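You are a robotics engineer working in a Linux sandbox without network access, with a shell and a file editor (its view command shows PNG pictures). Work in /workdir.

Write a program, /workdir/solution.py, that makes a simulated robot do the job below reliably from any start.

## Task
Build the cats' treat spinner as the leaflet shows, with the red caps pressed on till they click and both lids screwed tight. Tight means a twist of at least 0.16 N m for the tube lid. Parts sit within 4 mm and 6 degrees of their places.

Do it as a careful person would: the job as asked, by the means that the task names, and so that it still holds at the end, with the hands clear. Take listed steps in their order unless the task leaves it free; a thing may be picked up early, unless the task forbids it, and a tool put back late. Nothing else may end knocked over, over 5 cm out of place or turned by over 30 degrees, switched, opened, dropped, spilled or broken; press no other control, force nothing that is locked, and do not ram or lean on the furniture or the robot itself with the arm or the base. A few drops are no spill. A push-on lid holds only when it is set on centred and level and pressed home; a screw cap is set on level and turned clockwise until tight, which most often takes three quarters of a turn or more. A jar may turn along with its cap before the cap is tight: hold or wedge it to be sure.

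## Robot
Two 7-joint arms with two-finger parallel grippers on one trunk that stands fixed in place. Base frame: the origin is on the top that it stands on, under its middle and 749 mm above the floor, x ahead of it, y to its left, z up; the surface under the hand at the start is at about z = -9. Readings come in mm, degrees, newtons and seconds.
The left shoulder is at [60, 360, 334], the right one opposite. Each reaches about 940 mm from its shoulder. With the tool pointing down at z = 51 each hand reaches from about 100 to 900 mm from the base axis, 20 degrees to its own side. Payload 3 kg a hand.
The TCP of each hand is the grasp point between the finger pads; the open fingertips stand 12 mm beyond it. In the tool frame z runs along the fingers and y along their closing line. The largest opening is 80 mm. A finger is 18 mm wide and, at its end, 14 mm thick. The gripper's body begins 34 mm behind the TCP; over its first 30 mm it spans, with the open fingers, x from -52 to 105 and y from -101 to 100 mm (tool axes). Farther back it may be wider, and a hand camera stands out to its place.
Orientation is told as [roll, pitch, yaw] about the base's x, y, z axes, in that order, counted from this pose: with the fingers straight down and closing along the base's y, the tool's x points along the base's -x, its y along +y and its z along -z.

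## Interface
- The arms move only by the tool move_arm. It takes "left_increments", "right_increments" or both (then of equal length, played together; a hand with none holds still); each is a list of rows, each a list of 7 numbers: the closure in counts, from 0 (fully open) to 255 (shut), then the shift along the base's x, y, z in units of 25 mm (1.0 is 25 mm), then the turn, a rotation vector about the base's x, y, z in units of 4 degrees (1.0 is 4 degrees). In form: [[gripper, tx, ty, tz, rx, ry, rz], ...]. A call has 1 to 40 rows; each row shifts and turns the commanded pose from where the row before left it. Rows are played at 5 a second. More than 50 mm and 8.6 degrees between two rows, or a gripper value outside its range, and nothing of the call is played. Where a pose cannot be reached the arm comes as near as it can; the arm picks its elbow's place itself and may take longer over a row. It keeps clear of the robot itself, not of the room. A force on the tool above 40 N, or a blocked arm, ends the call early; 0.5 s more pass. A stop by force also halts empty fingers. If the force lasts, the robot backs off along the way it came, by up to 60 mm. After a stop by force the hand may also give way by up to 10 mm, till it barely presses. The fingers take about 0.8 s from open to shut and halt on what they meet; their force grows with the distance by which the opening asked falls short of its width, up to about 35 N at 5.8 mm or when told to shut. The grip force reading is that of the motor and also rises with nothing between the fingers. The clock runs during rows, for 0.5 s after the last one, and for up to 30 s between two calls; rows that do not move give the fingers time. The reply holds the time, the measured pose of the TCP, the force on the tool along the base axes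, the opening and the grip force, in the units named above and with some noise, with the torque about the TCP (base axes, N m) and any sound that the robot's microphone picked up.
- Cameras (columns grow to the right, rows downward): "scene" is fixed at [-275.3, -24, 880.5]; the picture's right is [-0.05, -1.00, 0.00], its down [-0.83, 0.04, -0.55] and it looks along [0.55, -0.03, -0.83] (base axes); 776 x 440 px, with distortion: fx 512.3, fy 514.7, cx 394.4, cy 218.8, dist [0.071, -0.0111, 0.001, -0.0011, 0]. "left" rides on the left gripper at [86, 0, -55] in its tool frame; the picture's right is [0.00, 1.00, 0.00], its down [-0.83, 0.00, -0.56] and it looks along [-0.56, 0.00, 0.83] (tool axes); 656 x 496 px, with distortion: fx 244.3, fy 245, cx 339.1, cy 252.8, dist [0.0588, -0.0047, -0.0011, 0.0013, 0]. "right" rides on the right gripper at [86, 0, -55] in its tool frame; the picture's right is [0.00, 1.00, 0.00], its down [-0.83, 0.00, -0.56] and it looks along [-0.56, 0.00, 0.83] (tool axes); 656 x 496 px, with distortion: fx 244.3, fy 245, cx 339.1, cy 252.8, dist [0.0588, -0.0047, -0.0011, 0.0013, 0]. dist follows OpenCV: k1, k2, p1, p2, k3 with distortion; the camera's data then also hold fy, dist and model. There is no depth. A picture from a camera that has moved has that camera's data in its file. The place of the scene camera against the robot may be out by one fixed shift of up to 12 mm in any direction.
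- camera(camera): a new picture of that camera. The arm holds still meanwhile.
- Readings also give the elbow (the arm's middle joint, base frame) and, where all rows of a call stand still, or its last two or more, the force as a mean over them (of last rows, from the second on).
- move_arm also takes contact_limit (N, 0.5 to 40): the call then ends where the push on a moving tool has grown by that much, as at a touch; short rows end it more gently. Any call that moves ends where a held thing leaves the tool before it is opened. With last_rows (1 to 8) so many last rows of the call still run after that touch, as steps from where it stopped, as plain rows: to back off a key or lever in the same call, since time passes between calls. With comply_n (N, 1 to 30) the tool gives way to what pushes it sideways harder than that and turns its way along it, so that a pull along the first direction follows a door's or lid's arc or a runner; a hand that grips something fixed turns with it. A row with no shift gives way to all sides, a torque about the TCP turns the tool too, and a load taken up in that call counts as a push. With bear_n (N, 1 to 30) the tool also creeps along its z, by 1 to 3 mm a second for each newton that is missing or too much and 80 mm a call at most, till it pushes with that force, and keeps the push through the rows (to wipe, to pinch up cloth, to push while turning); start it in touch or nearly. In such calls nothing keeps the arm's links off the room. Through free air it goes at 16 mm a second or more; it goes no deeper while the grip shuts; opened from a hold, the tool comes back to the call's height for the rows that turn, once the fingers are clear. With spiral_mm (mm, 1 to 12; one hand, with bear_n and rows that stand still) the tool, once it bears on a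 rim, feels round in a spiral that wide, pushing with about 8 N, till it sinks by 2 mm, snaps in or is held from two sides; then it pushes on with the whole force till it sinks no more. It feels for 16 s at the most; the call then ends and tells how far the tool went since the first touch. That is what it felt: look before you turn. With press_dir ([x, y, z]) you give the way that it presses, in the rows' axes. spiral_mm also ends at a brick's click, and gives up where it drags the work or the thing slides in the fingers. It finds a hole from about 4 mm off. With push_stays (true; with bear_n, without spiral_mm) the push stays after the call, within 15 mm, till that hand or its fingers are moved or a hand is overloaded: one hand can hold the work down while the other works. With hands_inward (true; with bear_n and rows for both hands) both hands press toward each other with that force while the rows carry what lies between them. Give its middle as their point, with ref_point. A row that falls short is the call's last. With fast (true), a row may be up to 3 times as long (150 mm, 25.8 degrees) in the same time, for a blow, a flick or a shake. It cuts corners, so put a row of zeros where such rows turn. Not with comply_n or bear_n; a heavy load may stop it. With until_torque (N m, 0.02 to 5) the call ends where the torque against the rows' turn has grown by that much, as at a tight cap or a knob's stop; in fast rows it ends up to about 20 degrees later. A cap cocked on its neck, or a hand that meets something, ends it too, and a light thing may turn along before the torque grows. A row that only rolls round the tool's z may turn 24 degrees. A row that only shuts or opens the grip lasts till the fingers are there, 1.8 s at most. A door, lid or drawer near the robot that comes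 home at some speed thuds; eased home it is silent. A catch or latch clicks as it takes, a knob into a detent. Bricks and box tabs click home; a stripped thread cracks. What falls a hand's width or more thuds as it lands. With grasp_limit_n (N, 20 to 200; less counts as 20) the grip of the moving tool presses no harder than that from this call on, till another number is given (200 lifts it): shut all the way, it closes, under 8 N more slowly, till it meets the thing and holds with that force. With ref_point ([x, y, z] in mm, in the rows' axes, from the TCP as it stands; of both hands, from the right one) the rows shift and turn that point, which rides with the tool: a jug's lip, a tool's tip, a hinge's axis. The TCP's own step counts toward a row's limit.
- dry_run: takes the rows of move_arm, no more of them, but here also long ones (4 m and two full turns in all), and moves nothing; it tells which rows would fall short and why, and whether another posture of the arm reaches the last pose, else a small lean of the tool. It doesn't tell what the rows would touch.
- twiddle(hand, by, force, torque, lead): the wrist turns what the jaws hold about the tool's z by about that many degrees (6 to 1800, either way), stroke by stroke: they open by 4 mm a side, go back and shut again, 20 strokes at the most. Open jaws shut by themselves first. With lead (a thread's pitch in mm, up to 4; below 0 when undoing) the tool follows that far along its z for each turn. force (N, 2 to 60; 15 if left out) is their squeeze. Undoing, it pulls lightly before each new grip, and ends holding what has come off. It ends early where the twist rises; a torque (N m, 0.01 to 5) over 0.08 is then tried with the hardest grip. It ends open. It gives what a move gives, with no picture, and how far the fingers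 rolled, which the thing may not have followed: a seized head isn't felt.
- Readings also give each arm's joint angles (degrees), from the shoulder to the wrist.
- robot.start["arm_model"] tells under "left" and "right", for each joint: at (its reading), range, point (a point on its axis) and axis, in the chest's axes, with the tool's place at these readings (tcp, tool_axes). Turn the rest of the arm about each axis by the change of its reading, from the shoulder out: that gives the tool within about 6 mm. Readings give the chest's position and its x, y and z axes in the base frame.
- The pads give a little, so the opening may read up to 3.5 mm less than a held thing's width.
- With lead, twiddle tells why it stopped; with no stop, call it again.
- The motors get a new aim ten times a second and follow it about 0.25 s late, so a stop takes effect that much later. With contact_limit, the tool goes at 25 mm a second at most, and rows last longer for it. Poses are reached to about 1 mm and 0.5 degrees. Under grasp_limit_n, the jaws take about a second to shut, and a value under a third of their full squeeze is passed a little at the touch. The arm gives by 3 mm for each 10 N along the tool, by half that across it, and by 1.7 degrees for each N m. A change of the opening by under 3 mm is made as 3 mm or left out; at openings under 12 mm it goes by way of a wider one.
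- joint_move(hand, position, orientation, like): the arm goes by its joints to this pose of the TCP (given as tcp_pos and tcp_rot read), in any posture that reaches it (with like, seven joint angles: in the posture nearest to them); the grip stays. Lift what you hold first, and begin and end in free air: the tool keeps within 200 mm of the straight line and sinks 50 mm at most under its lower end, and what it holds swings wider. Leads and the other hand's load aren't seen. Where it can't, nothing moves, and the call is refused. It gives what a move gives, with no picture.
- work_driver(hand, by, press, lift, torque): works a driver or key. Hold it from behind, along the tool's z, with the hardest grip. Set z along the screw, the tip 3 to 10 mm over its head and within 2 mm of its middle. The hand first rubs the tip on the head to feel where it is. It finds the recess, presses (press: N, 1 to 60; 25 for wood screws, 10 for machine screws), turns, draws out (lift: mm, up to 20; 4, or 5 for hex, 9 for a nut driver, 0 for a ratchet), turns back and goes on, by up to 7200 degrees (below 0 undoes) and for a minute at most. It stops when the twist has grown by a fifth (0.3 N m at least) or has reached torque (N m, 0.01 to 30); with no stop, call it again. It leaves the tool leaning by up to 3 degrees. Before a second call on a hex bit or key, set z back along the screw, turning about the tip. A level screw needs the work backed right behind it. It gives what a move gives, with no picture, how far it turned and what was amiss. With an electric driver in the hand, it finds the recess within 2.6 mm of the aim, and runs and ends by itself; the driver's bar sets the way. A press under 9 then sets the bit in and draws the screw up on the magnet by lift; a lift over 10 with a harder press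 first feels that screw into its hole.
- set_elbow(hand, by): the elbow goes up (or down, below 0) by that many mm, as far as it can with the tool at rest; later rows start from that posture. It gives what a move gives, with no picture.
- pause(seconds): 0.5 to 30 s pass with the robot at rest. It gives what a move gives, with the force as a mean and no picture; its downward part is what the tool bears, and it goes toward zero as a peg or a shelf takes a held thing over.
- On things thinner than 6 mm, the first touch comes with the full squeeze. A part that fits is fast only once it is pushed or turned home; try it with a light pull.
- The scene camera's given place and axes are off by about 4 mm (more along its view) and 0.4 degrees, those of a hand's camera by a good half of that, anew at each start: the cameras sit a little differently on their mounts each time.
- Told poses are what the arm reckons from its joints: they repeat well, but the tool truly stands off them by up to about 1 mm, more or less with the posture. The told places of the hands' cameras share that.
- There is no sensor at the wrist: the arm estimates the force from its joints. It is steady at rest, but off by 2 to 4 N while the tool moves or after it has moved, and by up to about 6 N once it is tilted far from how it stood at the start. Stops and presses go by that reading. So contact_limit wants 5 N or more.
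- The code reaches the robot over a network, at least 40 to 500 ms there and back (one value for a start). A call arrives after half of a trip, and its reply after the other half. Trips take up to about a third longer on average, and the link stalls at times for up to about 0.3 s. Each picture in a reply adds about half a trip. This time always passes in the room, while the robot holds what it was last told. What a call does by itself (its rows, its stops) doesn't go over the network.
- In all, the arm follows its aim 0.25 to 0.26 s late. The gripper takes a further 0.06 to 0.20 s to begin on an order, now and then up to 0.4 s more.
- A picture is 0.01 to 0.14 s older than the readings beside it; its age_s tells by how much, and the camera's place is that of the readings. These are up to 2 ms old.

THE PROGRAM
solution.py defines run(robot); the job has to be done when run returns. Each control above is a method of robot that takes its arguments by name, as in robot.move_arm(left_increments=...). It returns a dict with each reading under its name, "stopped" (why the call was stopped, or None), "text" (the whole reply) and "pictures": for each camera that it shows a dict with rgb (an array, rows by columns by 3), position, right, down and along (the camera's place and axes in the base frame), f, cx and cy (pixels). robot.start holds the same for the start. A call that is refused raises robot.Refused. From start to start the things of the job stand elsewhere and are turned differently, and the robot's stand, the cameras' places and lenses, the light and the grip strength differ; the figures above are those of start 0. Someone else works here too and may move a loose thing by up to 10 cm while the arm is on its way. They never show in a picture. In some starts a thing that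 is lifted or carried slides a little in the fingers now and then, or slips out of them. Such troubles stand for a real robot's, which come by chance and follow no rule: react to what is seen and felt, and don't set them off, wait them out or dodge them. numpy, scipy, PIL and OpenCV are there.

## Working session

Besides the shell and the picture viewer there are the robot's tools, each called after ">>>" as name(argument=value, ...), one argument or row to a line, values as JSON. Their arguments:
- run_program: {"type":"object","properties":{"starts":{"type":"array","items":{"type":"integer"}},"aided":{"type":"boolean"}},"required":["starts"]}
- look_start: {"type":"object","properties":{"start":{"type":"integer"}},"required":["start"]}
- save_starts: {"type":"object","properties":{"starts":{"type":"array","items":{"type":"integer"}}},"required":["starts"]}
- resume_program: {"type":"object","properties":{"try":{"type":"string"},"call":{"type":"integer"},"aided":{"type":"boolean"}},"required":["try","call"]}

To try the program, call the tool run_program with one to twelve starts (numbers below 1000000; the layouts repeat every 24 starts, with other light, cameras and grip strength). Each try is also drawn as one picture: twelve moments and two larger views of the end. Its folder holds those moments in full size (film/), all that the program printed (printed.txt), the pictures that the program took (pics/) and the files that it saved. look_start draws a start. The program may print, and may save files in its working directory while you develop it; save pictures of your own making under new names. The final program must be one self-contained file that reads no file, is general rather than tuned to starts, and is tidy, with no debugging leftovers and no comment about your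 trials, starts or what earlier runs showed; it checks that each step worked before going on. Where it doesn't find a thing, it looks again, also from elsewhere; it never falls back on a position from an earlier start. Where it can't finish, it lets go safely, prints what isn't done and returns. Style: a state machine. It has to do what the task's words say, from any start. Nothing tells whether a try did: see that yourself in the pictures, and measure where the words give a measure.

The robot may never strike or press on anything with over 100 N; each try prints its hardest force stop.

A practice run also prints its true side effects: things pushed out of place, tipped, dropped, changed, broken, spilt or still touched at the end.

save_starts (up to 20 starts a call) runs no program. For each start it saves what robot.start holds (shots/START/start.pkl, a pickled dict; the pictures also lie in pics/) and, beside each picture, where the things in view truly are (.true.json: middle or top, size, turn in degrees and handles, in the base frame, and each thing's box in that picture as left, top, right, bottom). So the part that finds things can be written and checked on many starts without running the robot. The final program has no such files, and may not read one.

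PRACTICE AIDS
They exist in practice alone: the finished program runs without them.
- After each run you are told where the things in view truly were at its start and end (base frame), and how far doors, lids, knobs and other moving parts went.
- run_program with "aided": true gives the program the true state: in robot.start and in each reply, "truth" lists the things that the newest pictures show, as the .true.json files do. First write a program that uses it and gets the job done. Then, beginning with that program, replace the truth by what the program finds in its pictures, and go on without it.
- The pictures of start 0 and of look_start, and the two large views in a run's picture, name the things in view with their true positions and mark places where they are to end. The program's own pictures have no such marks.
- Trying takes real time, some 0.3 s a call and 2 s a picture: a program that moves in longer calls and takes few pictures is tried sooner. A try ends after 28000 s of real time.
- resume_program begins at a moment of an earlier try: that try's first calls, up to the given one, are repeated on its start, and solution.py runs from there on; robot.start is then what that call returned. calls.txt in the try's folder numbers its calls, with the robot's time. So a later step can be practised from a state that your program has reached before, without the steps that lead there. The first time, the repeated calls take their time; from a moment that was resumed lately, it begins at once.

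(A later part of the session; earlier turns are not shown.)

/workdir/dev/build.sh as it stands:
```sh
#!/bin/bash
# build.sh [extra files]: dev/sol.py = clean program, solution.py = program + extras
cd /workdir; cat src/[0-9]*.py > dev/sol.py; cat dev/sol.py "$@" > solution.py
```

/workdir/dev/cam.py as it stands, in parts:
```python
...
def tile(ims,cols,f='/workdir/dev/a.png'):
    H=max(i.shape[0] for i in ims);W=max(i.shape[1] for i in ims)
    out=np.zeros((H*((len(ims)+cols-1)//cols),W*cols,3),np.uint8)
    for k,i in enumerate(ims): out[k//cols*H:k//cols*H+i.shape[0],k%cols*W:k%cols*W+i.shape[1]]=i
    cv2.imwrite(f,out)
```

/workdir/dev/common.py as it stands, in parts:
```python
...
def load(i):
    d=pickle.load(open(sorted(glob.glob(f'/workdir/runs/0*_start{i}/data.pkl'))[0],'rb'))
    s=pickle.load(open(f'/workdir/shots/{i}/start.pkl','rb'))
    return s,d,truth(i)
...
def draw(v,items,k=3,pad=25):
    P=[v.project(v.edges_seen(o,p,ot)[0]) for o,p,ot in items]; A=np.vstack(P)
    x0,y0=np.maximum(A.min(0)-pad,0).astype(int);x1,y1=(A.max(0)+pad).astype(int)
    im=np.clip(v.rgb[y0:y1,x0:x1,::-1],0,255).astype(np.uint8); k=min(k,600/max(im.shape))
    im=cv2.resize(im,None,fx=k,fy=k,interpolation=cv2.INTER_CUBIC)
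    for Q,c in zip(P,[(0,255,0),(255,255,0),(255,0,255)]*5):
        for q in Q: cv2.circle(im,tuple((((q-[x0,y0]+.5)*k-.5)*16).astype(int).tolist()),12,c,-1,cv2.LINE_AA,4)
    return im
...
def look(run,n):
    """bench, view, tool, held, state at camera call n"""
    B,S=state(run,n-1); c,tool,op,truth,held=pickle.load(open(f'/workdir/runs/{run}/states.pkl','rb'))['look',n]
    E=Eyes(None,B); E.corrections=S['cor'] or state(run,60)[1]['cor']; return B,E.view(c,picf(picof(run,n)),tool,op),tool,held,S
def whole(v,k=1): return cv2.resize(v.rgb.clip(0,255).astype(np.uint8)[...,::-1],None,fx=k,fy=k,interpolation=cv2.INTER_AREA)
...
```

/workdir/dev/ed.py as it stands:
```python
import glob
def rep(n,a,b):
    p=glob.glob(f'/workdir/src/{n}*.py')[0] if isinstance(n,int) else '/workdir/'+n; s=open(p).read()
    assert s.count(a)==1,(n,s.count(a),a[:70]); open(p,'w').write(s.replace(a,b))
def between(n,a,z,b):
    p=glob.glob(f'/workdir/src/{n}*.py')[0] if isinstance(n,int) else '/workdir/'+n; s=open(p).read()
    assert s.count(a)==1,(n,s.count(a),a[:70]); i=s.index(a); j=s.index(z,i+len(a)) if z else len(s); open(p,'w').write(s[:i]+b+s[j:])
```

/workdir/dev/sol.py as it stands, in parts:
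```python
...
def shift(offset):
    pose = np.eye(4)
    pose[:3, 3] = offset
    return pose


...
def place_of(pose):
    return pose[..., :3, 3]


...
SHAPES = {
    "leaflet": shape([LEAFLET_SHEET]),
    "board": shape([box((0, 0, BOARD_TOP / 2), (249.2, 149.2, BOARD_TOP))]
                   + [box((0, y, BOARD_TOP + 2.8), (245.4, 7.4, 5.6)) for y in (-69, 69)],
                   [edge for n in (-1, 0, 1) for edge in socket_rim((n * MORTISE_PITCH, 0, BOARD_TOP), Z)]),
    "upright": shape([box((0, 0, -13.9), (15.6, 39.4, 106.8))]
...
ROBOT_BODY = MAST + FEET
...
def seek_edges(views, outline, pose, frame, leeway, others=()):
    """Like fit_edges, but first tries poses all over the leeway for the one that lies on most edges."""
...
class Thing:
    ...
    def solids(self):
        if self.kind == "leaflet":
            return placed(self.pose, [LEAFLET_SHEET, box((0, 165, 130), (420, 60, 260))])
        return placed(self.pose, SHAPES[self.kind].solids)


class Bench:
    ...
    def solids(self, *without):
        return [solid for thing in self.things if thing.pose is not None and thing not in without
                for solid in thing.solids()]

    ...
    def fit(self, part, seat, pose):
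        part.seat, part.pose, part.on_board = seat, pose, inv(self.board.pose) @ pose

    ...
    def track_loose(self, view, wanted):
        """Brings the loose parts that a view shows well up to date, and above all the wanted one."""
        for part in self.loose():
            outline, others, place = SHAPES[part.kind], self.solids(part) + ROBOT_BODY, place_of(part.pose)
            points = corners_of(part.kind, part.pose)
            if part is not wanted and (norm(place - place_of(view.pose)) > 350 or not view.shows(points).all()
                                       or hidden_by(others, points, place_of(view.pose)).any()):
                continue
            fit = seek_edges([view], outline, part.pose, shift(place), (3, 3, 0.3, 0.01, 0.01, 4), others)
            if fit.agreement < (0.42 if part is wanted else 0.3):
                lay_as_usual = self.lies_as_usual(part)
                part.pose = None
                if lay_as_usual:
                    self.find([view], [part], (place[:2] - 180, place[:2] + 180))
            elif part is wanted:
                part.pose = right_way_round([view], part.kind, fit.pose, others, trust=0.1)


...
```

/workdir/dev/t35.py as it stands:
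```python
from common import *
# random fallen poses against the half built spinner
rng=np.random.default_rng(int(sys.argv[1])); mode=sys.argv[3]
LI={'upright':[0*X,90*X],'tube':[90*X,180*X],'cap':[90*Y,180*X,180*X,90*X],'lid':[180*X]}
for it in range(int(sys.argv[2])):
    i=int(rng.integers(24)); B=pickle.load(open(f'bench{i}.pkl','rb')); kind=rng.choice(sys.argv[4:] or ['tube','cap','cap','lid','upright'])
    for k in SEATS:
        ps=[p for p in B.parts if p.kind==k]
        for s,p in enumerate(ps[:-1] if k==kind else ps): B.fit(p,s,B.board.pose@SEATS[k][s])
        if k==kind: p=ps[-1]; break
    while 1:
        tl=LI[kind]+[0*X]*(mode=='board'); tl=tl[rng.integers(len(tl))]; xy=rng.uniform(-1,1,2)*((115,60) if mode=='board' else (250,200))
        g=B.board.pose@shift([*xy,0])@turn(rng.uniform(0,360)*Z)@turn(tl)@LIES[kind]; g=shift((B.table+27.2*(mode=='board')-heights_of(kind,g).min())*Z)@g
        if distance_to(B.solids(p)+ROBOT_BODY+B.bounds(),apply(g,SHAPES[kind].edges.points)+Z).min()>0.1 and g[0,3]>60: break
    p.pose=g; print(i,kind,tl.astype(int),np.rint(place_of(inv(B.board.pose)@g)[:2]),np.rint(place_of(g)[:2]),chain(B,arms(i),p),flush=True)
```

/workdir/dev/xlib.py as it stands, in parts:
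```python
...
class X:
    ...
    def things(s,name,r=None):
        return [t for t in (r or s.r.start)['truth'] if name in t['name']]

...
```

>>> run_program(
  starts=[200,201,202,203,204,205],
  aided=true,
)

```text
start 200: the program ran to its end; ended at 1425 s after 707 calls; force stops 0; side effects: none; picture: runs/038_start200/film.png
truly, at the start (base frame, mm): spinner board middle [341.0, -103.0, 10.0], turned 122.0 degrees; slotted upright middle [119.0, 170.0, 1.0], turned -2.0 degrees; slotted upright middle [134.0, 48.0, 1.0], turned 32.0 degrees; slotted upright middle [190.0, -1.0, 1.0], turned 34.0 degrees; treat tube middle [419.0, -326.0, 41.0], turned -29.0 degrees; treat tube middle [423.0, -554.0, 41.0], turned 37.0 degrees; end cap middle [568.0, -19.0, 2.0], turned 86.0 degrees; end cap middle [450.0, 192.0, 2.0], turned -65.0 degrees; end cap middle [339.0, 128.0, 2.0], turned 137.0 degrees; tube lid middle [130.0, -126.0, 1.0], turned -58.0 degrees; tube lid middle [302.0, -313.0, 1.0], turned -63.0 degrees; leaflet middle [709.0, -260.0, 126.0], turned -65.0 degrees
truly, at the end (base frame, mm): spinner board middle [341.0, -103.0, 10.0], turned 123.0 degrees; slotted upright middle [341.0, -103.0, 68.0], turned 123.0 degrees; slotted upright middle [299.0, -37.0, 68.0], turned 123.0 degrees; slotted upright middle [384.0, -168.0, 68.0], turned 123.0 degrees; treat tube middle [363.0, -135.0, 99.0], turned -57.0 degrees; treat tube middle [320.0, -70.0, 99.0], turned -57.0 degrees; end cap middle [299.0, -37.0, 135.0], turned -58.0 degrees; end cap middle [384.0, -168.0, 135.0], turned -57.0 degrees; end cap middle [341.0, -103.0, 135.0], turned 123.0 degrees; tube lid middle [320.0, -70.0, 142.0], turned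 34.0 degrees; tube lid middle [362.0, -136.0, 142.0], turned -144.0 degrees

start 201: the program ran to its end; ended at 1491 s after 754 calls; force stops 0; side effects: none; picture: runs/038_start201/film.png
truly, at the start (base frame, mm): spinner board middle [169.0, -149.0, 14.0], turned -155.0 degrees; slotted upright middle [141.0, 231.0, 6.0], turned 30.0 degrees; slotted upright middle [353.0, 219.0, 6.0], turned 10.0 degrees; slotted upright middle [351.0, 78.0, 6.0], turned 31.0 degrees; treat tube middle [425.0, -275.0, 45.0], turned -161.0 degrees; treat tube middle [429.0, -467.0, 45.0], turned 70.0 degrees; end cap middle [266.0, 364.0, 6.0], turned 56.0 degrees; end cap middle [452.0, 8.0, 6.0], turned 9.0 degrees; end cap middle [433.0, -68.0, 6.0], turned 128.0 degrees; tube lid middle [405.0, -177.0, 6.0], turned -122.0 degrees; tube lid middle [293.0, -347.0, 6.0], turned 104.0 degrees; leaflet middle [687.0, -305.0, 130.0], turned -79.0 degrees
truly, at the end (base frame, mm): spinner board middle [169.0, -149.0, 14.0], turned -155.0 degrees; slotted upright middle [240.0, -116.0, 72.0], turned -155.0 degrees; slotted upright middle [169.0, -149.0, 72.0], turned -155.0 degrees; slotted upright middle [98.0, -181.0, 72.0], turned -155.0 degrees; treat tube middle [205.0, -133.0, 103.0], turned 25.0 degrees; treat tube middle [134.0, -165.0, 103.0], turned 25.0 degrees; end cap middle [169.0, -149.0, 139.0], turned -156.0 degrees; end cap middle [98.0, -181.0, 139.0], turned 25.0 degrees; end cap middle [240.0, -116.0, 139.0], turned -156.0 degrees; tube lid middle [205.0, -133.0, 147.0], turned -96.0 degrees; tube lid middle [134.0, -165.0, 147.0], turned 109.0 degrees

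start 202: the program ran to its end; ended at 2374 s after 1001 calls; force stops 0; side effects: none; picture: runs/038_start202/film.png
truly, at the start (base frame, mm): spinner board middle [127.0, -101.0, 11.0], turned 33.0 degrees; slotted upright middle [-20.0, 165.0, 2.0], turned 10.0 degrees; slotted upright middle [233.0, 233.0, 2.0], turned 51.0 degrees; slotted upright middle [271.0, 125.0, 2.0], turned 30.0 degrees; treat tube middle [344.0, -215.0, 42.0], turned -79.0 degrees; treat tube middle [493.0, -259.0, 42.0], turned -159.0 degrees; end cap middle [97.0, 179.0, 3.0], turned 6.0 degrees; end cap middle [207.0, 330.0, 3.0], turned 102.0 degrees; end cap middle [394.0, 113.0, 3.0], turned -116.0 degrees; tube lid middle [315.0, 22.0, 2.0], turned -53.0 degrees; tube lid middle [567.0, -416.0, 2.0], turned -122.0 degrees; leaflet middle [706.0, -150.0, 127.0], turned -59.0 degrees
truly, at the end (base frame, mm): spinner board middle [127.0, -101.0, 11.0], turned 33.0 degrees; slotted upright middle [193.0, -59.0, 69.0], turned -147.0 degrees; slotted upright middle [127.0, -101.0, 69.0], turned -147.0 degrees; slotted upright middle [61.0, -143.0, 69.0], turned -147.0 degrees; treat tube middle [160.0, -80.0, 100.0], turned 33.0 degrees; treat tube middle [94.0, -123.0, 100.0], turned -147.0 degrees; end cap middle [61.0, -143.0, 136.0], turned -147.0 degrees; end cap middle [127.0, -101.0, 136.0], turned 33.0 degrees; end cap middle [193.0, -59.0, 136.0], turned 33.0 degrees; tube lid middle [161.0, -80.0, 143.0], turned -57.0 degrees; tube lid middle [94.0, -122.0, 143.0], turned -169.0 degrees

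start 203: the program ran to its end; ended at 1433 s after 732 calls; force stops 0; side effects: none; picture: runs/038_start203/film.png
truly, at the start (base frame, mm): spinner board middle [422.0, -41.0, 15.0], turned -141.0 degrees; slotted upright middle [114.0, 181.0, 7.0], turned 73.0 degrees; slotted upright middle [171.0, 92.0, 7.0], turned 38.0 degrees; slotted upright middle [183.0, -106.0, 7.0], turned 45.0 degrees; treat tube middle [341.0, -321.0, 46.0], turned -166.0 degrees; treat tube middle [440.0, -558.0, 46.0], turned 150.0 degrees; end cap middle [450.0, 157.0, 7.0], turned -150.0 degrees; end cap middle [359.0, 198.0, 7.0], turned -163.0 degrees; end cap middle [294.0, -190.0, 7.0], turned 102.0 degrees; tube lid middle [475.0, -204.0, 7.0], turned -13.0 degrees; tube lid middle [437.0, -300.0, 7.0], turned 122.0 degrees; leaflet middle [788.0, -239.0, 131.0], turned -60.0 degrees
truly, at the end (base frame, mm): spinner board middle [422.0, -41.0, 15.0], turned -141.0 degrees; slotted upright middle [482.0, 8.0, 73.0], turned -141.0 degrees; slotted upright middle [361.0, -91.0, 73.0], turned -141.0 degrees; slotted upright middle [422.0, -41.0, 73.0], turned -141.0 degrees; treat tube middle [452.0, -16.0, 104.0], turned -141.0 degrees; treat tube middle [392.0, -66.0, 104.0], turned -141.0 degrees; end cap middle [422.0, -41.0, 140.0], turned -141.0 degrees; end cap middle [482.0, 8.0, 140.0], turned -141.0 degrees; end cap middle [361.0, -91.0, 140.0], turned 40.0 degrees; tube lid middle [452.0, -16.0, 148.0], turned -94.0 degrees; tube lid middle [391.0, -66.0, 148.0], turned -50.0 degrees

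start 204: the program ran to its end; ended at 1264 s after 536 calls; force stops 0; side effects: none; picture: runs/038_start204/film.png
truly, at the start (base frame, mm): spinner board middle [375.0, -143.0, 11.0], turned 18.0 degrees; slotted upright middle [284.0, 262.0, 2.0], turned -15.0 degrees; slotted upright middle [295.0, 168.0, 2.0], turned 3.0 degrees; slotted upright middle [297.0, 77.0, 2.0], turned -2.0 degrees; treat tube middle [624.0, -68.0, 42.0], turned 27.0 degrees; treat tube middle [451.0, -438.0, 42.0], turned 115.0 degrees; end cap middle [576.0, 327.0, 3.0], turned -59.0 degrees; end cap middle [435.0, 89.0, 3.0], turned -54.0 degrees; end cap middle [618.0, 26.0, 3.0], turned 41.0 degrees; tube lid middle [185.0, -203.0, 2.0], turned -163.0 degrees; tube lid middle [365.0, -437.0, 2.0], turned 2.0 degrees; leaflet middle [700.0, -363.0, 127.0], turned -89.0 degrees
truly, at the end (base frame, mm): spinner board middle [374.0, -143.0, 11.0], turned 18.0 degrees; slotted upright middle [374.0, -143.0, 69.0], turned -162.0 degrees; slotted upright middle [300.0, -167.0, 69.0], turned -162.0 degrees; slotted upright middle [449.0, -120.0, 69.0], turned -162.0 degrees; treat tube middle [411.0, -131.0, 100.0], turned -162.0 degrees; treat tube middle [337.0, -155.0, 100.0], turned 17.0 degrees; end cap middle [449.0, -120.0, 136.0], turned -162.0 degrees; end cap middle [300.0, -167.0, 136.0], turned -162.0 degrees; end cap middle [374.0, -143.0, 136.0], turned -162.0 degrees; tube lid middle [411.0, -132.0, 144.0], turned -42.0 degrees; tube lid middle [337.0, -155.0, 144.0], turned -163.0 degrees

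start 205: the program ran to its end; ended at 2126 s after 885 calls; force stops 0; side effects: none; picture: runs/038_start205/film.png
truly, at the start (base frame, mm): spinner board middle [478.0, -205.0, 9.0], turned 83.0 degrees; slotted upright middle [445.0, 209.0, 1.0], turned 14.0 degrees; slotted upright middle [327.0, 112.0, 1.0], turned -10.0 degrees; slotted upright middle [360.0, -9.0, 1.0], turned 8.0 degrees; treat tube middle [545.0, -406.0, 40.0], turned -174.0 degrees; treat tube middle [493.0, -618.0, 40.0], turned -164.0 degrees; end cap middle [344.0, 310.0, 1.0], turned -105.0 degrees; end cap middle [520.0, 17.0, 1.0], turned 114.0 degrees; end cap middle [443.0, 84.0, 1.0], turned -95.0 degrees; tube lid middle [281.0, -243.0, 1.0], turned -105.0 degrees; tube lid middle [297.0, -484.0, 1.0], turned 11.0 degrees; leaflet middle [756.0, -450.0, 125.0], turned -85.0 degrees
truly, at the end (base frame, mm): spinner board middle [478.0, -205.0, 9.0], turned 82.0 degrees; slotted upright middle [468.0, -282.0, 67.0], turned -98.0 degrees; slotted upright middle [489.0, -127.0, 67.0], turned -97.0 degrees; slotted upright middle [478.0, -205.0, 67.0], turned -98.0 degrees; treat tube middle [483.0, -166.0, 98.0], turned 82.0 degrees; treat tube middle [473.0, -244.0, 98.0], turned -98.0 degrees; end cap middle [478.0, -205.0, 134.0], turned -98.0 degrees; end cap middle [489.0, -128.0, 134.0], turned 83.0 degrees; end cap middle [468.0, -282.0, 134.0], turned 83.0 degrees; tube lid middle [484.0, -166.0, 142.0], turned -158.0 degrees; tube lid middle [473.0, -243.0, 142.0], turned -39.0 degrees
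```

```bash
cd /workdir; dev/S 038 170 | head -90
```

```text
== 038_start200: 0 refusals FINAL fitted 10 setbacks 4 moves 18 worst 1.0/1/0
#145 263s ALIGN (3) SETBACK INJECTED drop at [362. -138. 182.]
 #193 NOTE fallen tube spot [362. -136. 125.] 6 views ([361.8, -134.8, 97.8]), 0, [-39., -1., 105.])) err[-0.2 0.2 -1.2] tilt1 ['0.62/1299']
#274 492s CARRY (5) SETBACK INJECTED drop at [297. -36. 190.]
 #318 NOTE fallen cap spot [312. -6. 32.] 6 views ([312.1, -6.7, 28.5]), 0, [96., -28., 35.])) err[0.1 0.3 -0.5] tilt0 ['0.80/298']
 #322 loose cap LOST
 #371 NOTE fallen cap spot [311. -6. 31.] 6 views ([312.1, -6.7, 28.5]), 0, [96., -28., 35.])) err[0.1 0.3 -0.5] tilt0 ['0.82/299']
 #409 NOTE fallen cap spot [287. 18. 29.] 6 views ([299.3, 6.5, 28.5]), 0, [114., -25., 35.])) err[0.3 0.5 -0.5] tilt0 ['0.85/336']
#481 869s ALIGN (3) SETBACK INJECTED drop at [299. -37. 178.]
 #529 NOTE fallen cap spot [299. -37. 143.] 6 views ([298.5, -37.2, 134.7]), 0, [78., 0., 142.])) err[-0.5 -0.2 -1.3] tilt0 ['0.84/522']
#569 1023s ALIGN (3) SETBACK INJECTED drop at [362. -135. 180.]
 #616 NOTE fallen lid spot [361. -136. 155.] 6 views ([361.7, -135.9, 146.5]), 0, [-39., -0., 153.])) err[-0.3 0.1 -0.5] tilt0 ['0.78/1000']
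== 038_start201: 2 refusals FINAL fitted 10 setbacks 4 moves 22 worst 1.1/0/0
#120 212s CARRY (7) SETBACK INJECTED drop at [248. 30. 237.]
 #181 NOTE fallen upright spot [204. 86. 22.] 6 views ([198.7, 94.5, 5.1]), 90, [128., 209., 8.])) err[-0.3 0.5 -0.9] tilt90 ['0.90/1039']
#274 524s CARRY (2) SETBACK INJECTED drop at [430. -467. 209.]
 #324 NOTE fallen tube spot [355. -413. 22.] 6 views ([356.7, -414.6, 19.8]), 90, [60., -320., 22.])) err[-0.3 0.4 -0.2] tilt90 ['0.69/1436']
#413 763s CARRY (2) SETBACK INJECTED drop at [452. 8. 148.]
 #459 NOTE fallen cap spot [385. -5. 18.] 6 views ([387.3, -3.4, 6.1]), 180, [259., 41., 8.])) ['0.93/760']
#638 1213s ALIGN (5) SETBACK INJECTED drop at [134. -164. 188.]
 #678 NOTE fallen lid spot [108. -116. 42.] 4 views ([107. , -116.3, 37. ]), 170, [-44., 56., 39.])) err[-1. 0.7 0. ] tilt170 ['0.80/377']
== 038_start202: 1 refusals FINAL fitted 10 setbacks 9 moves 31 worst 1.3/0/0
#95 196s CARRY (2) SETBACK INJECTED drop at [97. 177. 147.]
 #128 NOTE fallen cap spot [90. 206. 18.] 2 views ([91.7, 207.9, 16.6]), 90, [137., 278., 23.])) err[0.7 -0.1 -0.4] tilt90 ['0.73/258']
#186 376s CARRY (3) SETBACK INJECTED drop at [249. -181. 239.]
 NOTE review forgot ['cap']
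 #222 NOTE fallen tube spot [151. -228. 20.] 3 views ([150.2, -243.3, 15.3]), 89, [-57., -132., 22.])) err[0.2 -0.3 -0.7] tilt90 ['0.61/729']
 #233 NOTE fallen cap spot [90. 207. 16.] 2 views ([91.6, 208.3, 16.5]), 90, [138., 280., 23.])) err[0.6 0.3 -0.5] tilt90 ['0.75/258']
#267 578s REPLAN (2) SETBACK the left arm was stopped on its way
 NOTE review forgot ['cap']
 #313 NOTE fallen tube spot [465. -28. 18.] 6 views ([470.5, -30.9, 16.3]), 89, [327., -126., 23.])) err[1.5 0.1 0.3] tilt90 ['0.68/1455']
 #322 NOTE fallen cap spot [90. 206. 16.] 2 views ([91.4, 208.6, 16.5]), 90, [138., 280., 23.])) err[0.4 0.6 -0.5] tilt90 ['0.89/170']
 #396 NOTE fallen tube spot [360. -360. 41.] 6 views ([361.8, -361.3, 41.8]), 180, [57., -345., 47.])) err[-0.2 -0.3 -0.2] tilt180 ['0.68/1244']
#422 962s CARRY (22) SETBACK the right arm finds no way
#423 984s CARRY (26) SETBACK the right arm finds no way
#494 1138s CARRY (2) SETBACK INJECTED drop at [394. 113. 144.]
 #547 NOTE fallen cap spot [364. 133. 14.] 6 views ([364.9, 137. , 2.7]), 180, [329., 73., 8.])) err[0.9 0. -0.3] tilt180 ['0.92/760']
 #688 NOTE fallen cap spot [420. -280. 11.] 6 views ([416.2, -284.2, 3.4]), 0, [145., -309., 8.])) err[0.2 -0.2 0.4] tilt0 ['0.84/496']
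#731 1611s CARRY (4) SETBACK INJECTED drop at [243. -60. 226.]
 #779 NOTE fallen lid spot [297. -27. 17.] 6 views ([298.3, -26.7, 2.4]), 180, [185., -29., 8.])) ['0.75/735']
#792 1730s CARRY (0) SETBACK the right arm finds no way
#796 1769s CARRY (30) SETBACK INJECTED drop at [538. -139. 193.]
 #839 NOTE fallen lid spot [562. -191. 18.] 6 views ([564.9, -192.4, 2.4]), 180, [320., -312., 8.])) ['0.83/758']
== 038_start203: 0 refusals FINAL fitted 10 setbacks 5 moves 20 worst 1.2/1/0
#121 220s ALIGN (4) SETBACK INJECTED drop at [490. 15. 193.]
 #167 NOTE fallen upright spot [485. 12. 44.] 6 views ([477.4, 11. , 86.8]), 5, [76., 5., 88.])) err[-3.6 -2. 0.8] tilt5 ['0.72/1039']
#293 493s CARRY (4) SETBACK INJECTED drop at [421. 83. 186.]
 #343 NOTE fallen cap spot [422. 117. 19.] 6 views ([426.1, 119.9, 6.5]), 180, [105., 122., 8.])) ['0.92/760']
#357 605s CARRY (2) SETBACK INJECTED drop at [294. -190. 148.]
 #403 NOTE fallen cap spot [294. -187. 17.] 6 views ([294.8, -188.9, 6.5]), 0, [-192., -33., 8.])) ['0.89/496']
#491 824s CARRY (5) SETBACK INJECTED drop at [501. -186. 212.]
 #540 NOTE fallen lid spot [562. -288. 21.] 6 views ([565.7, -291.4, 7. ]), 180, [-47., -285., 8.])) ['0.72/778']
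#553 934s CARRY (3) SETBACK INJECTED drop at [449. -133. 204.]
 #598 NOTE fallen lid spot [498. -118. 22.] 6 views ([501.7, -118.9, 7. ]), 180, [12., -111., 8.])) ['0.76/711']
== 038_start204: 0 refusals FINAL fitted 10 setbacks 2 moves 14 worst 1.4/0/0
#127 254s CARRY (5) SETBACK INJECTED drop at [566. -382. 288.]
 #175 NOTE fallen tube spot [538. -282. 19.] 6 views ([536.7, -278.8, 16.1]), 90, [114., -179., 22.])) err[0.7 0.2 0.1] tilt90 ['0.69/1466']
 #245 NOTE fallen tube spot [360. 220. 41.] 6 views ([360.4, 219.6, 41.8]), 180, [99., 350., 48.])) err[0.4 0.6 -0.2] tilt180 ['0.63/1308']
#307 673s ALIGN (4) SETBACK INJECTED drop at [375. -144. 174.]
 #355 NOTE fallen cap spot [377. -143. 144.] 6 views ([375.5, -143.4, 137.8]), 0, [0., -0., 143.])) err[0.5 -0.4 0.8] tilt0 ['0.91/502']
== 038_start205: 0 refusals FINAL fitted 10 setbacks 8 moves 23 worst 1.1/1/0
#69 149s ALIGN (6) SETBACK INJECTED drop at [480. -196. 156.]
#75 168s ALIGN (8) SETBACK a move ended early: touch
 NOTE review forgot ['upright']
 #131 NOTE fallen upright spot [482. 230. 17.] 6 views ([476.4, 244. , -0.1]), 90, [445., 57., 8.])) err[-0.6 0. -1.1] tilt90 ['0.91/1100']
#214 463s CARRY (4) SETBACK INJECTED drop at [530. -432. 208.]
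 NOTE review forgot ['tube']
 #261 NOTE fallen tube spot [550. -381. 21.] 6 views ([545.5, -378.6, 40.1]), 0, [-164., -88., 48.])) err[0.5 0.4 0.1] tilt0 ['0.64/1662']
 #281 NOTE fallen tube spot [536. -445. 26.] 6 views ([535. , -445.2, 40.1]), 0, [-231., -86., 48.])) err[0. 0.8 0.1] tilt0 ['0.68/1645']
#325 736s ALIGN (4) SETBACK INJECTED drop at [484. -163. 192.]
 #371 NOTE fallen tube spot [484. -166. 115.] 6 views ([482.9, -165.9, 97.9]), 0, [39., -0., 105.])) err[-0.1 0.1 -0.1] tilt0 ['0.74/1274']
#417 932s CARRY (5) SETBACK INJECTED drop at [500. -8. 182.]
 #462 NOTE fallen cap spot [477. -37. 15.] 6 views ([480.1, -35.8, 1.5]), 180, [168., 19., 8.])) err[0.1 0.2 0.5] tilt180 ['0.92/635']
#477 1056s CARRY (9) SETBACK INJECTED drop at [488. -169. 190.]
 #521 NOTE fallen cap spot [515. -29. 12.] 6 views ([518.7, -29.5, 1.5]), 180, [179., -18., 8.])) ['0.92/705']
 #555 NOTE fallen cap spot [411. 4. 2.] 6 views ([413. , 3. , 1.5]), 180, [198., 91., 8.])) ['0.94/796']
#680 1530s CARRY (2) SETBACK INJECTED drop at [281. -243. 142.]
 #726 NOTE fallen lid spot [290. -233. 15.] 6 views ([289.9, -233.8, 1.1]), 0, [-53., 183., 8.])) err[-0.1 0.2 0.1] tilt0 ['0.93/998']
#801 1867s ALIGN (7) SETBACK INJECTED drop at [473. -242. 176.]
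 #846 NOTE fallen lid spot [473. -244. 155.] 6 views ([473.8, -244.1, 146.1]), 0, [-40., -0., 153.])) err[-0.2 -0.1 -0.9] tilt0 ['0.95/997']
```

```bash
cd /workdir
dev/L 038_start202 | sed -n '/^#23[3-9] /,/^#29[0-9] /p' | cut -c1-230 | head -20; echo; dev/L 038_start202 | sed -n '/^#39[6-9] /,/^#4[4-9][0-9] /p' | cut -c1-200 | head -20; echo; dev/L 038_start205 | sed -n '/#6[5-9] /,/^#13[0-9] /p' | cut -c1-200 | head -14; echo; dev/L 038_start200 | sed -n '/#318 /,/^#37[0-9] /p' | cut -c1-200 | head
```

```text
#233 478s CHOOSE (7) tube left seat None cost 16.0 slant 112 open 60 at [150.2 -243.3 15.3] to [409.2 -72.2 329.2]
 #239 loose tube ([0.4, -0.4, -0.1]), 0.2) err[0.6 -0.7 -0.7] tilt90
 #242 loose tube ([-0.2, 0.2, 0.4]), -0.2) err[0.4 -0.5 -0.3] tilt90
 #243 mv [149.5 -221.6 20.5] F [-1. 1.4 4.4] o 59.9
 #254 held [-2.8 -0.5 5.4] [0.4 -6.4 -0.1] ag ['0.18/72', '0.63/186'] err[0. -0.2 0.8] tilt101 board [0. 0. 0.] err[0.1 -0.6 -1.1] tilt0
#254 528s REPLAN (2) tube left seat None cost 11.3 slant 119 open 60 at False to [409.2 -72.2 329.2]
 #257 held [-0. -0.1 0.3] [-1.6 -0.1 -0.7] ag ['0.11/204', '0.64/193'] err[1.1 -0.8 0.6] tilt107 board [0. 0. 0.] err[0.1 -0.6 -1.1] tilt0
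 #262 held [-0.1 0.1 0.1] [-0.2 0.1 0. ] ag ['0.22/189', '0.65/193'] err[1. -0.1 1.3] tilt107 board [0. 0. 0.] err[0.1 -0.6 -1.1] tilt0
 #263 mv [415.1 -48.5 326. ] F [-1.3 3.3 0.7] o 42.6 h 0.1
#266 576s HAND_OVER (34) 
 #267 joint_move [401. -99.6 319.5] F [0.2 0.6 -0.8] o 0.0 h 0.0 ['heard: thud', 'stopped (right hand): the held thing left the tool; the commanded pose is now the measured one']
#267 578s REPLAN (2) SETBACK the left arm was stopped on its way
 NOTE review forgot ['cap']
#293 614s SURVEY (27) -6.6 (31, np.int64(655)) ['0.79', '0.97']

#396 863s CHOOSE (29) tube left seat None cost 8.4 slant 172 open 60 at [361.8 -361.3 41.8] to [400. -71. 320.]
 #403 loose tube ([0.7, 0.2, -0.2]), -1.2) err[0.4 -0.1 -0.4] tilt180
 #406 loose tube ([-0.1, -0.8, -0.4]), 0.8) err[0.3 -0.9 -0.8] tilt180
 #407 mv [362.2 -361.8 62.9] F [0.9 1.2 0.5] o 59.9
 #412 held [0.6 0.4 0.2] [-0.2 -0.7 -0.6] ag ['0.12/191', '0.65/171'] err[-0.5 -0.9 0.4] tilt90 board [0. 0. 0.] err[0. -0.8 -0.2] tilt0
 #417 held [-0.3 -0.1 -0.2] [0.1 0.1 0.4] ag ['0.19/172', '0.62/170'] err[-0.3 -0.7 0.2] tilt90 board [0. 0. 0.] err[0. -0.8 -0.2] tilt0
 #418 mv [399.9 -49.1 318.9] F [-0.7 1.1 0.6] o 43.4 h -0.8
#421 958s HAND_OVER (45) 
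#422 962s REPLAN (3) tube right seat 1 cost 7.2 slant 0 open 60 at False
#422 962s CARRY (22) SETBACK the right arm finds no way
#423 984s REPLAN (0) tube right seat 1 cost 7.5 slant 0 open 60 at False
#423 984s CARRY (26) SETBACK the right arm finds no way
#424 1008s REPLAN (9) tube right seat None cost 4.9 slant 0 open 60 at False to [360. 260. 41.8]
 #427 held [-1.4 -0.8 1.3] [0.1 0.5 -0.3] ag ['0.18/220', '0.73/241'] err[-0.6 -0.1 -0.6] tilt0 board [0. 0. 0.] err[0. -0.8 -0.2] tilt0
 #429 mv [360.9 259.9 82.5] F [0.3 0.7 1.7] o 44.0 h 10.4
 #430 mv [361.6 259.7 71.7] F [0.2 -0.3 2.1] o 44.0 h -0.4
#432 1035s LAY_DOWN (10) 
#457 1069s SURVEY (33) -5.7 (31, np.int64(655)) ['0.79', '0.97']

 #66 held [-0.4 0.2 -0.2] [-0.2 0.3 -0.2] ag ['0.89/122', '0.94/138'] err[0.2 -0.6 -0.4] tilt0 board [-0. -0.1 -0. ] err[0.1 0.5 -0.3] tilt0
#69 149s ALIGN (6) SETBACK INJECTED drop at [480. -196. 156.]
#70 153s REPLAN (0) upright left seat 1 cost 1.3 slant 45 open 56 at False
 #73 held [-3.2 -0.4 -0.8] [-0.2 -1.4 0.6] ag ['0.58/109', '0.74/142'] err[-0.7 0.2 33.9] tilt1 board [0. -0.1 -0.1] err[0.1 0.4 -0.4] tilt0
 #75 mv [479.9 -194.8 155. ] F [1.5 -1.4 -0.8] o 41.4 h 54.4 ["touch
#75 168s ALIGN (8) SETBACK a move ended early: touch
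#76 172s REPLAN (10) upright left seat None cost 4.6 slant 44 open 56 at False to [500. 220. -0.1]
 #80 held [0. -0. 0.] [0. 0. 0.] ag ['0.35/88', '0.36/109'] err[23.3 -22.6 0.5] tilt90 board [0. 0. 0.] err[0.1 0.4 -0.4] tilt0
 #82 mv [524.2 195.9 19.5] F [-1.5 -0.7 -0.6] o 41.4 h 9.1
 #83 mv [523.9 196. 16. ] F [-1.1 -0.9 -1. ] o 41.2 h 5.7 ["touch
#85 200s LAY_DOWN (12) 
 NOTE review forgot ['upright']
#110 241s SURVEY (31) -7.9 (7, np.int64(830)) ['0.82', '0.90']
 #131 NOTE fallen upright spot [482. 230. 17.] 6 views ([476.4, 244. , -0.1]), 90, [445., 57., 8.])) err[-0.6 0. -1.1] tilt90 ['0.91/1100']

 #318 NOTE fallen cap spot [312. -6. 32.] 6 views ([312.1, -6.7, 28.5]), 0, [96., -28., 35.])) err[0.1 0.3 -0.5] tilt0 ['0.80/298']
#318 555s CHOOSE (10) cap left seat None cost 6.7 slant 60 open 0 at [312.1 -6.7 28.5] to [287.4 18.1 28.5]
 #322 loose cap LOST
#323 586s CHOOSE (0) 
#348 619s SURVEY (26) -6.8 (33, np.int64(650)) ['0.86', '0.89']
 #371 NOTE fallen cap spot [311. -6. 31.] 6 views ([312.1, -6.7, 28.5]), 0, [96., -28., 35.])) err[0.1 0.3 -0.5] tilt0 ['0.82/299']
#371 656s CHOOSE (11) cap left seat None cost 6.7 slant 60 open 0 at [312.1 -6.7 28.5] to [287.3 18. 28.5]
```

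```bash
cd /workdir/dev && ./L 038_start200 | sed -n '/^#371 /,/^#4[0-9][0-9] /p' | cut -c1-200 | head -8; cat > t62.py <<'E'
from common import *
ims=[]
for run,n in (('038_start200',322),('038_start200',375),('038_start200',378)):
    A=pickle.load(open(f'/workdir/runs/{run}/states.pkl','rb')); n=min(j[1] for j in A if isinstance(j,tuple) and j[0]=='look' and j[1]>=n)
    B,v,tool,held,S=look(run,n); p=B.things[S['move'][1]]; o=B.solids(p)+ROBOT_BODY
    f=seek_edges([v],SHAPES[p.kind],p.pose,shift(place_of(p.pose)),(3,3,.3,.01,.01,4),o); print(n,f[1:])
    ims.append(draw(v,[(SHAPES[p.kind],p.pose,o)],4,50) if f.count else whole(v))
tile(ims,3)
E
python t62.py
```

```text
#371 656s CHOOSE (11) cap left seat None cost 6.7 slant 60 open 0 at [312.1 -6.7 28.5] to [287.3 18. 28.5]
 #375 loose cap ([-0.1, -0.1, 0. ]), 0.6) err[-0. 0.1 -0.5] tilt0
 #378 loose cap ([0.5, 0.6, -0. ]), -0.5) err[0.5 0.8 -0.5] tilt0
 #379 mv [327.4 3.4 58.6] F [0. -1.8 -1.1] o 0.0
 #380 mv [327.7 3.3 50.9] F [-0.8 -1.5 1.2] o 0.0 ["touch
 #381 mv [303.8 26.9 50.5] F [1.8 -4.8 7.8] o 0.0
#382 700s DRAW (7) 
 #409 NOTE fallen cap spot [287. 18. 29.] 6 views ([299.3, 6.5, 28.5]), 0, [114., -25., 35.])) err[0.3 0.5 -0.5] tilt0 ['0.85/336']
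322 (0, 0)
375 (np.float64(1.0), 7)
378 (np.float64(1.0), 18)
```

View /workdir/dev/a.png

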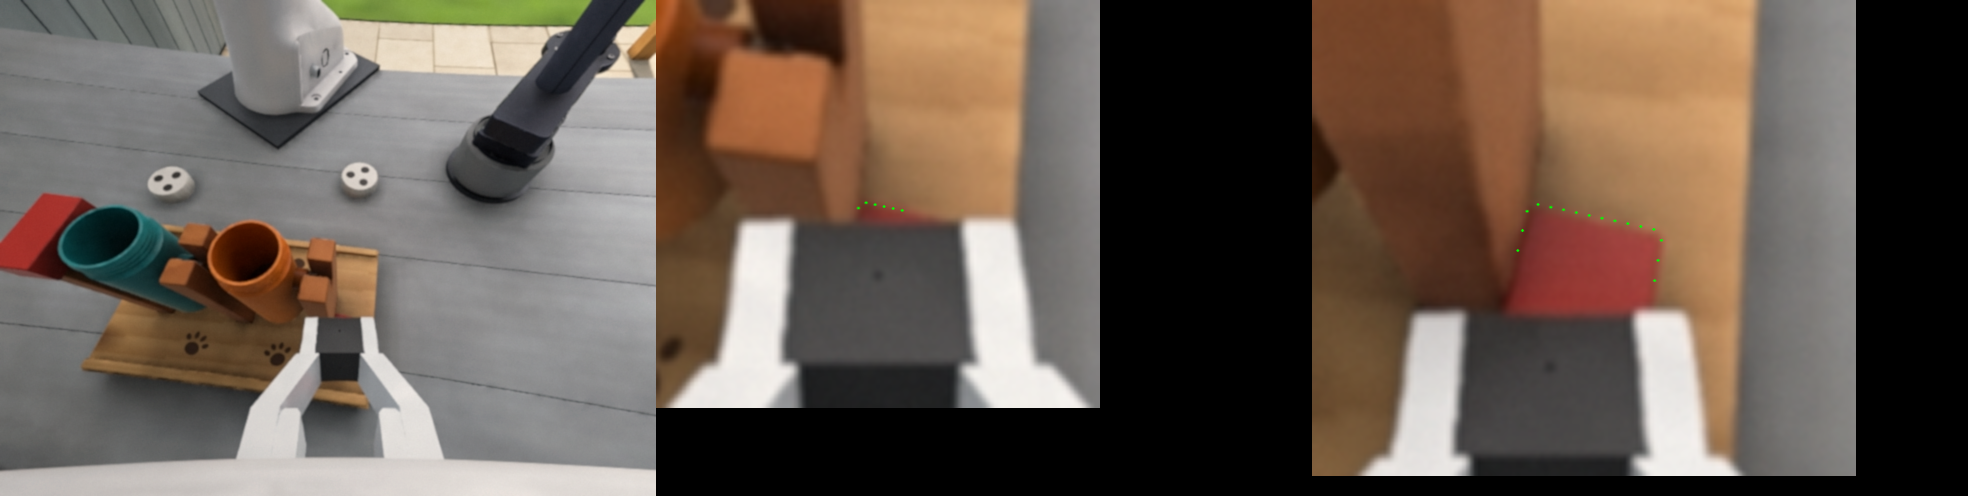

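```bash
cd /workdir/dev && cat > e.py <<'E'
from ed import *
rep(55,'''            if fit.agreement < (0.42 if part is wanted else 0.3):
''','''            if fit.count < 12:
                continue
            if fit.agreement < (0.42 if part is wanted else 0.3):
''')
E
python e.py; ./build.sh; export OMP_NUM_THREADS=1; (timeout 550 python t35.py 71 25 board cap lid > o1.txt 2>&1 &  timeout 550 python t35.py 72 25 board cap lid tube upright > o2.txt 2>&1; wait); cat o1.txt o2.txt | wc -l;  cat o1.txt o2.txt | grep -v "seat [0-9]" | cut -c1-220
```

```text
50
22 cap [180   0   0] [-106.   37.] [ 146. -229.] NONE (2s)
14 cap [180   0   0] [-36. -36.] [ 358. -199.] NONE (2s)
4 cap [180   0   0] [-36. -26.] [ 424. -176.] NONE (2s)
19 lid [180   0   0] [39. 20.] [ 374. -155.] lid right 7.5 slant 120 drag [ 367. -142.   26.] tilt 179 (4s) | NONE (2s)
21 lid [180   0   0] [-34. -25.] [ 223. -167.] NONE (2s)
2 lid [0 0 0] [41. 16.] [311. -95.] NONE (3s)
13 cap [ 0 90  0] [-42.  30.] [ 443. -243.] NONE (1s)
0 lid [180   0   0] [-111.  -29.] [ 178. -259.] lid right 10.4 slant 119 drag [ 178. -274.   26.] tilt 179 (5s) | NONE (2s)
20 cap [180   0   0] [ 54. -17.] [ 265. -143.] cap right 7.8 slant 119 drag [ 278. -135.   28.] tilt 179 (3s) | NONE (2s)
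20 cap [90  0  0] [-27. -46.] [ 351. -134.] NONE (5s)
6 lid [0 0 0] [-38. -22.] [ 358. -160.] lid right 7.7 slant 44 drag [ 372. -157.   27.] tilt 0 (5s) | NONE (2s)
15 cap [0 0 0] [22. 28.] [ 248. -207.] NONE (6s)
15 lid [0 0 0] [39. 20.] [ 231. -198.] NONE (3s)
18 lid [180   0   0] [-42.  -6.] [ 294. -244.] NONE (3s)
1 cap [ 0 90  0] [-25. -40.] [ 507. -154.] NONE (1s)
4 lid [180   0   0] [51. 37.] [ 319. -150.] NONE (2s)
10 lid [0 0 0] [-43.  -6.] [  94. -130.] NONE (3s)
9 cap [90  0  0] [-117.  -32.] [  76. -225.] NONE (6s)
22 upright [0 0 0] [-79.  -0.] [ 187. -250.] NONE (1s)
8 lid [180   0   0] [-40.  -7.] [ 369. -134.] NONE (4s)
0 lid [0 0 0] [41. 10.] [ 267. -129.] NONE (3s)
7 tube [180   0   0] [-114.    9.] [ 161. -249.] NONE (3s)
```

```bash
cd /workdir && for d in runs/0[123]*_start*; do [ -f $d/log.txt ] && grep -B1 -H "left the tool" $d/log.txt | grep "left the tool" | sed 's/runs.//; s/.log.txt: */ /; s/F \[.*\] o/o/; s/\[.heard.*//; s/\[.stopped.*//' ; done | cut -c1-110; dev/S 033 | grep -E "==|fallen" | cut -c1-130 | head -30;  dev/S 034 | grep -E "==|fallen" | grep -v False | cut -c1-130 | head -30
```

```text
016_start6 #63 joint_move [269.7  82.  239.7] o 0.0 h 143.7 
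016_start7 #37 joint_move [ 160.9 -119.1  262.2] o 0.0 h 181.9 
025_start6 #292 joint_move [ 319.7 -140.4  188.8] o 2.2 h 50.0 
025_start7 #268 joint_move [367.3  29.4 181.8] o 0.9 h 37.4 
025_start9 #35 move_arm [385.8  98.7  56.6] o 0.0 h -15.5 
025_start9 #35 66s GRASP (5)  SETBACK a move ended early: stopped in row 4 (left hand): the held thing left th
028_start7 #131 joint_move [310.  108.  136.4] o 0.0 h 55.1 
029_start2 #67 move_arm [176.7  19.2 104. ] o 0.0 h 25.5 
029_start2 #67 113s GRASP (5)  SETBACK a move ended early: stopped in row 9 (right hand): the held thing left 
029_start2 #129 move_arm [187.4 221.3 117.5] o 0.0 h 39.6 
029_start2 #129 219s GRASP (5)  SETBACK a move ended early: stopped in row 10 (right hand): the held thing lef
029_start2 #320 move_arm [443.5 -51.5 127.6] o 33.8 h -16.9 
029_start2 #320 526s GRASP (6)  SETBACK a move ended early: stopped in row 10 (left hand): the held thing left
029_start2 #531 move_arm [ 502.6 -290.   104.6] o 25.2 h -52.5 
029_start2 #531 857s GRASP (5)  SETBACK a move ended early: stopped in row 9 (right hand): the held thing left
031_start100 #165 move_arm [ 671.4 -388.2  131.3] o 2.4 h 3.0 
031_start100 #165 289s GRASP (3)  SETBACK a move ended early: stopped in row 6 (right hand): the held thing le
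033_start100 #265 joint_move [256.2 -30.4 189.3] o 0.0 h 49.0 
033_start102 #63 move_arm [237.9 141.1 124.4] o 21.4 h 49.8 
033_start102 #63 122s GRASP (6)  SETBACK a move ended early: stopped in row 10 (right hand): the held thing le
033_start102 #140 joint_move [280.8  62.1 175.3] o 0.0 h 89.5 
033_start103 #96 move_arm [279.6 140.5  28.5] o 8.6 h 21.4 
033_start104 #169 move_arm [ 422.  -554.6  118.9] o 15.5 h -5.9 
033_start104 #169 296s GRASP (5)  SETBACK a move ended early: stopped in row 5 (right hand): the held thing le
034_start112 #205 move_arm [330.3  91.3 123. ] o 0.3 h 48.9 
034_start112 #205 408s GRASP (8)  SETBACK a move ended early: stopped in row 10 (left hand): the held thing le
034_start112 #352 joint_move [464.3 -58.9 261.4] o 0.0 h 132.4 
038_start202 #267 joint_move [401.  -99.6 319.5] o 0.0 h 0.0 
== 033_start100: 0 refusals FINAL fitted 10 setbacks 1 moves 13 worst 1.1/0/0
 #315 NOTE fallen cap spot [277. -38. 13.] 6 views ([277.5, -37.2, 4.4]), 90, [165., -4., 11.])) err[-0.5 -0.2 -0.6] tilt90 ['0.86
 #360 NOTE fallen cap spot [240. -0. 7.] 6 views ([239.7, 4.8, 1.6]), 0, [221., -2., 8.])) err[-0.3 -0.2 -1.4] tilt0 ['0.91/540']
== 033_start101: 0 refusals FINAL fitted 10 setbacks 0 moves 10 worst 1.4/0/0
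== 033_start102: 15 refusals FINAL fitted 10 setbacks 2 moves 16 worst 1.3/0/0
 #126 NOTE fallen upright spot [197. 131. 16.] 6 views ([192. , 131.8, 0.8]), 90, [298., -46., 8.])) err[0. 0.8 -0.2] tilt90 ['0.8
 #197 NOTE fallen upright spot [270. 70. 15.] 6 views ([261.7, 74.7, 0.8]), 90, [212., -72., 8.])) err[-0.3 0.7 -0.2] tilt90 ['0.8
 #487 NOTE fallen cap spot [440. 60. 17.] 6 views ([438.9, 59.6, 1.8]), 0, [102., -211., 8.])) err[-0.1 0.6 -0.2] tilt0 ['0.88/540
== 033_start103: 1 refusals FINAL fitted 10 setbacks 1 moves 13 worst 1.2/0/0
 #152 NOTE fallen upright spot [284. 139. 15.] 6 views ([281.9, 143.1, -0.6]), 90, [174., 300., 8.])) err[-1.1 0.1 -0.6] tilt90 ['
== 033_start104: 0 refusals FINAL fitted 10 setbacks 1 moves 12 worst 1.3/0/1
 #201 NOTE fallen tube spot [424. -567. 16.] 2 views ([421.4, -554.1, 38.2]), 0, [-425., 174., 48.])) err[0.4 -1.1 0.2] tilt0 ['0.
== 033_start105: 0 refusals FINAL fitted 10 setbacks 0 moves 14 worst 1.1/0/0
== 034_start106: 3 refusals FINAL fitted 10 setbacks 1 moves 14 worst 1.2/0/0
 #135 NOTE fallen upright spot [118. -108. 36.] 5 views ([125.8, -103.9, 66.1]), 0, [-2., -1., 75.])) err[-0.2 -0.9 0.1] tilt0 ['0
== 034_start107: 0 refusals FINAL fitted 10 setbacks 1 moves 13 worst 2.1/3/0
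 #155 NOTE fallen upright spot [429. -44. 36.] 6 views ([426.1, -46.4, 64.8]), 0, [0., -0., 73.])) err[0.1 -0.4 -0.2] tilt0 ['0.78
== 034_start108: 0 refusals FINAL fitted 10 setbacks 0 moves 10 worst 1.3/1/0
== 034_start109: 0 refusals FINAL fitted 10 setbacks 0 moves 11 worst 1.3/1/0
== 034_start110: 0 refusals FINAL fitted 10 setbacks 2 moves 15 worst 1.1/0/0
 #438 NOTE fallen lid spot [292. -147. 160.] 6 views ([289.4, -148.5, 148.8]), 0, [40., 1., 150.])) err[-0.6 -0.5 0.8] tilt1 ['0.7
== 034_start111: 0 refusals FINAL fitted 10 setbacks 0 moves 13 worst 1.3/0/0
== 034_start112: 2 refusals FINAL fitted 10 setbacks 3 moves 17 worst 1.6/0/0
 #140 NOTE fallen upright spot [559. 78. 38.] 6 views ([563.8, 95.3, 27. ]), 90, [14., -1., 35.])) err[-0.2 1.3 -1. ] tilt90 ['0.8
 #255 NOTE fallen upright spot [371. 122. 14.] 6 views ([381. , 120.9, -0.2]), 90, [50., 180., 8.])) err[-0. 0.9 -1.2] tilt90 ['0.
 #398 NOTE fallen tube spot [378. -31. 18.] 6 views ([379.2, -31.3, 15. ]), 90, [-102., 192., 22.])) err[0.2 1.7 -0. ] tilt90 ['0.
 #418 NOTE fallen lid spot [403. -121. 14.] 6 views ([405.2, -121.5, 1.2]), 0, [-193., 172., 8.])) err[0.2 1.5 -0.8] tilt0 ['0.90/
== 034_start113: 0 refusals FINAL fitted 9 setbacks 20 moves 11 worst 124.2/167/0
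 #259 NOTE fallen cap spot [398. 67. 13.] 6 views ([397.7, 69.3, 2.6]), 0, [233., -21., 8.])) err[-0.3 0.3 0.6] tilt0 ['0.88/496']
== 034_start114: 0 refusals FINAL fitted 10 setbacks 0 moves 13 worst 1.7/0/0
```

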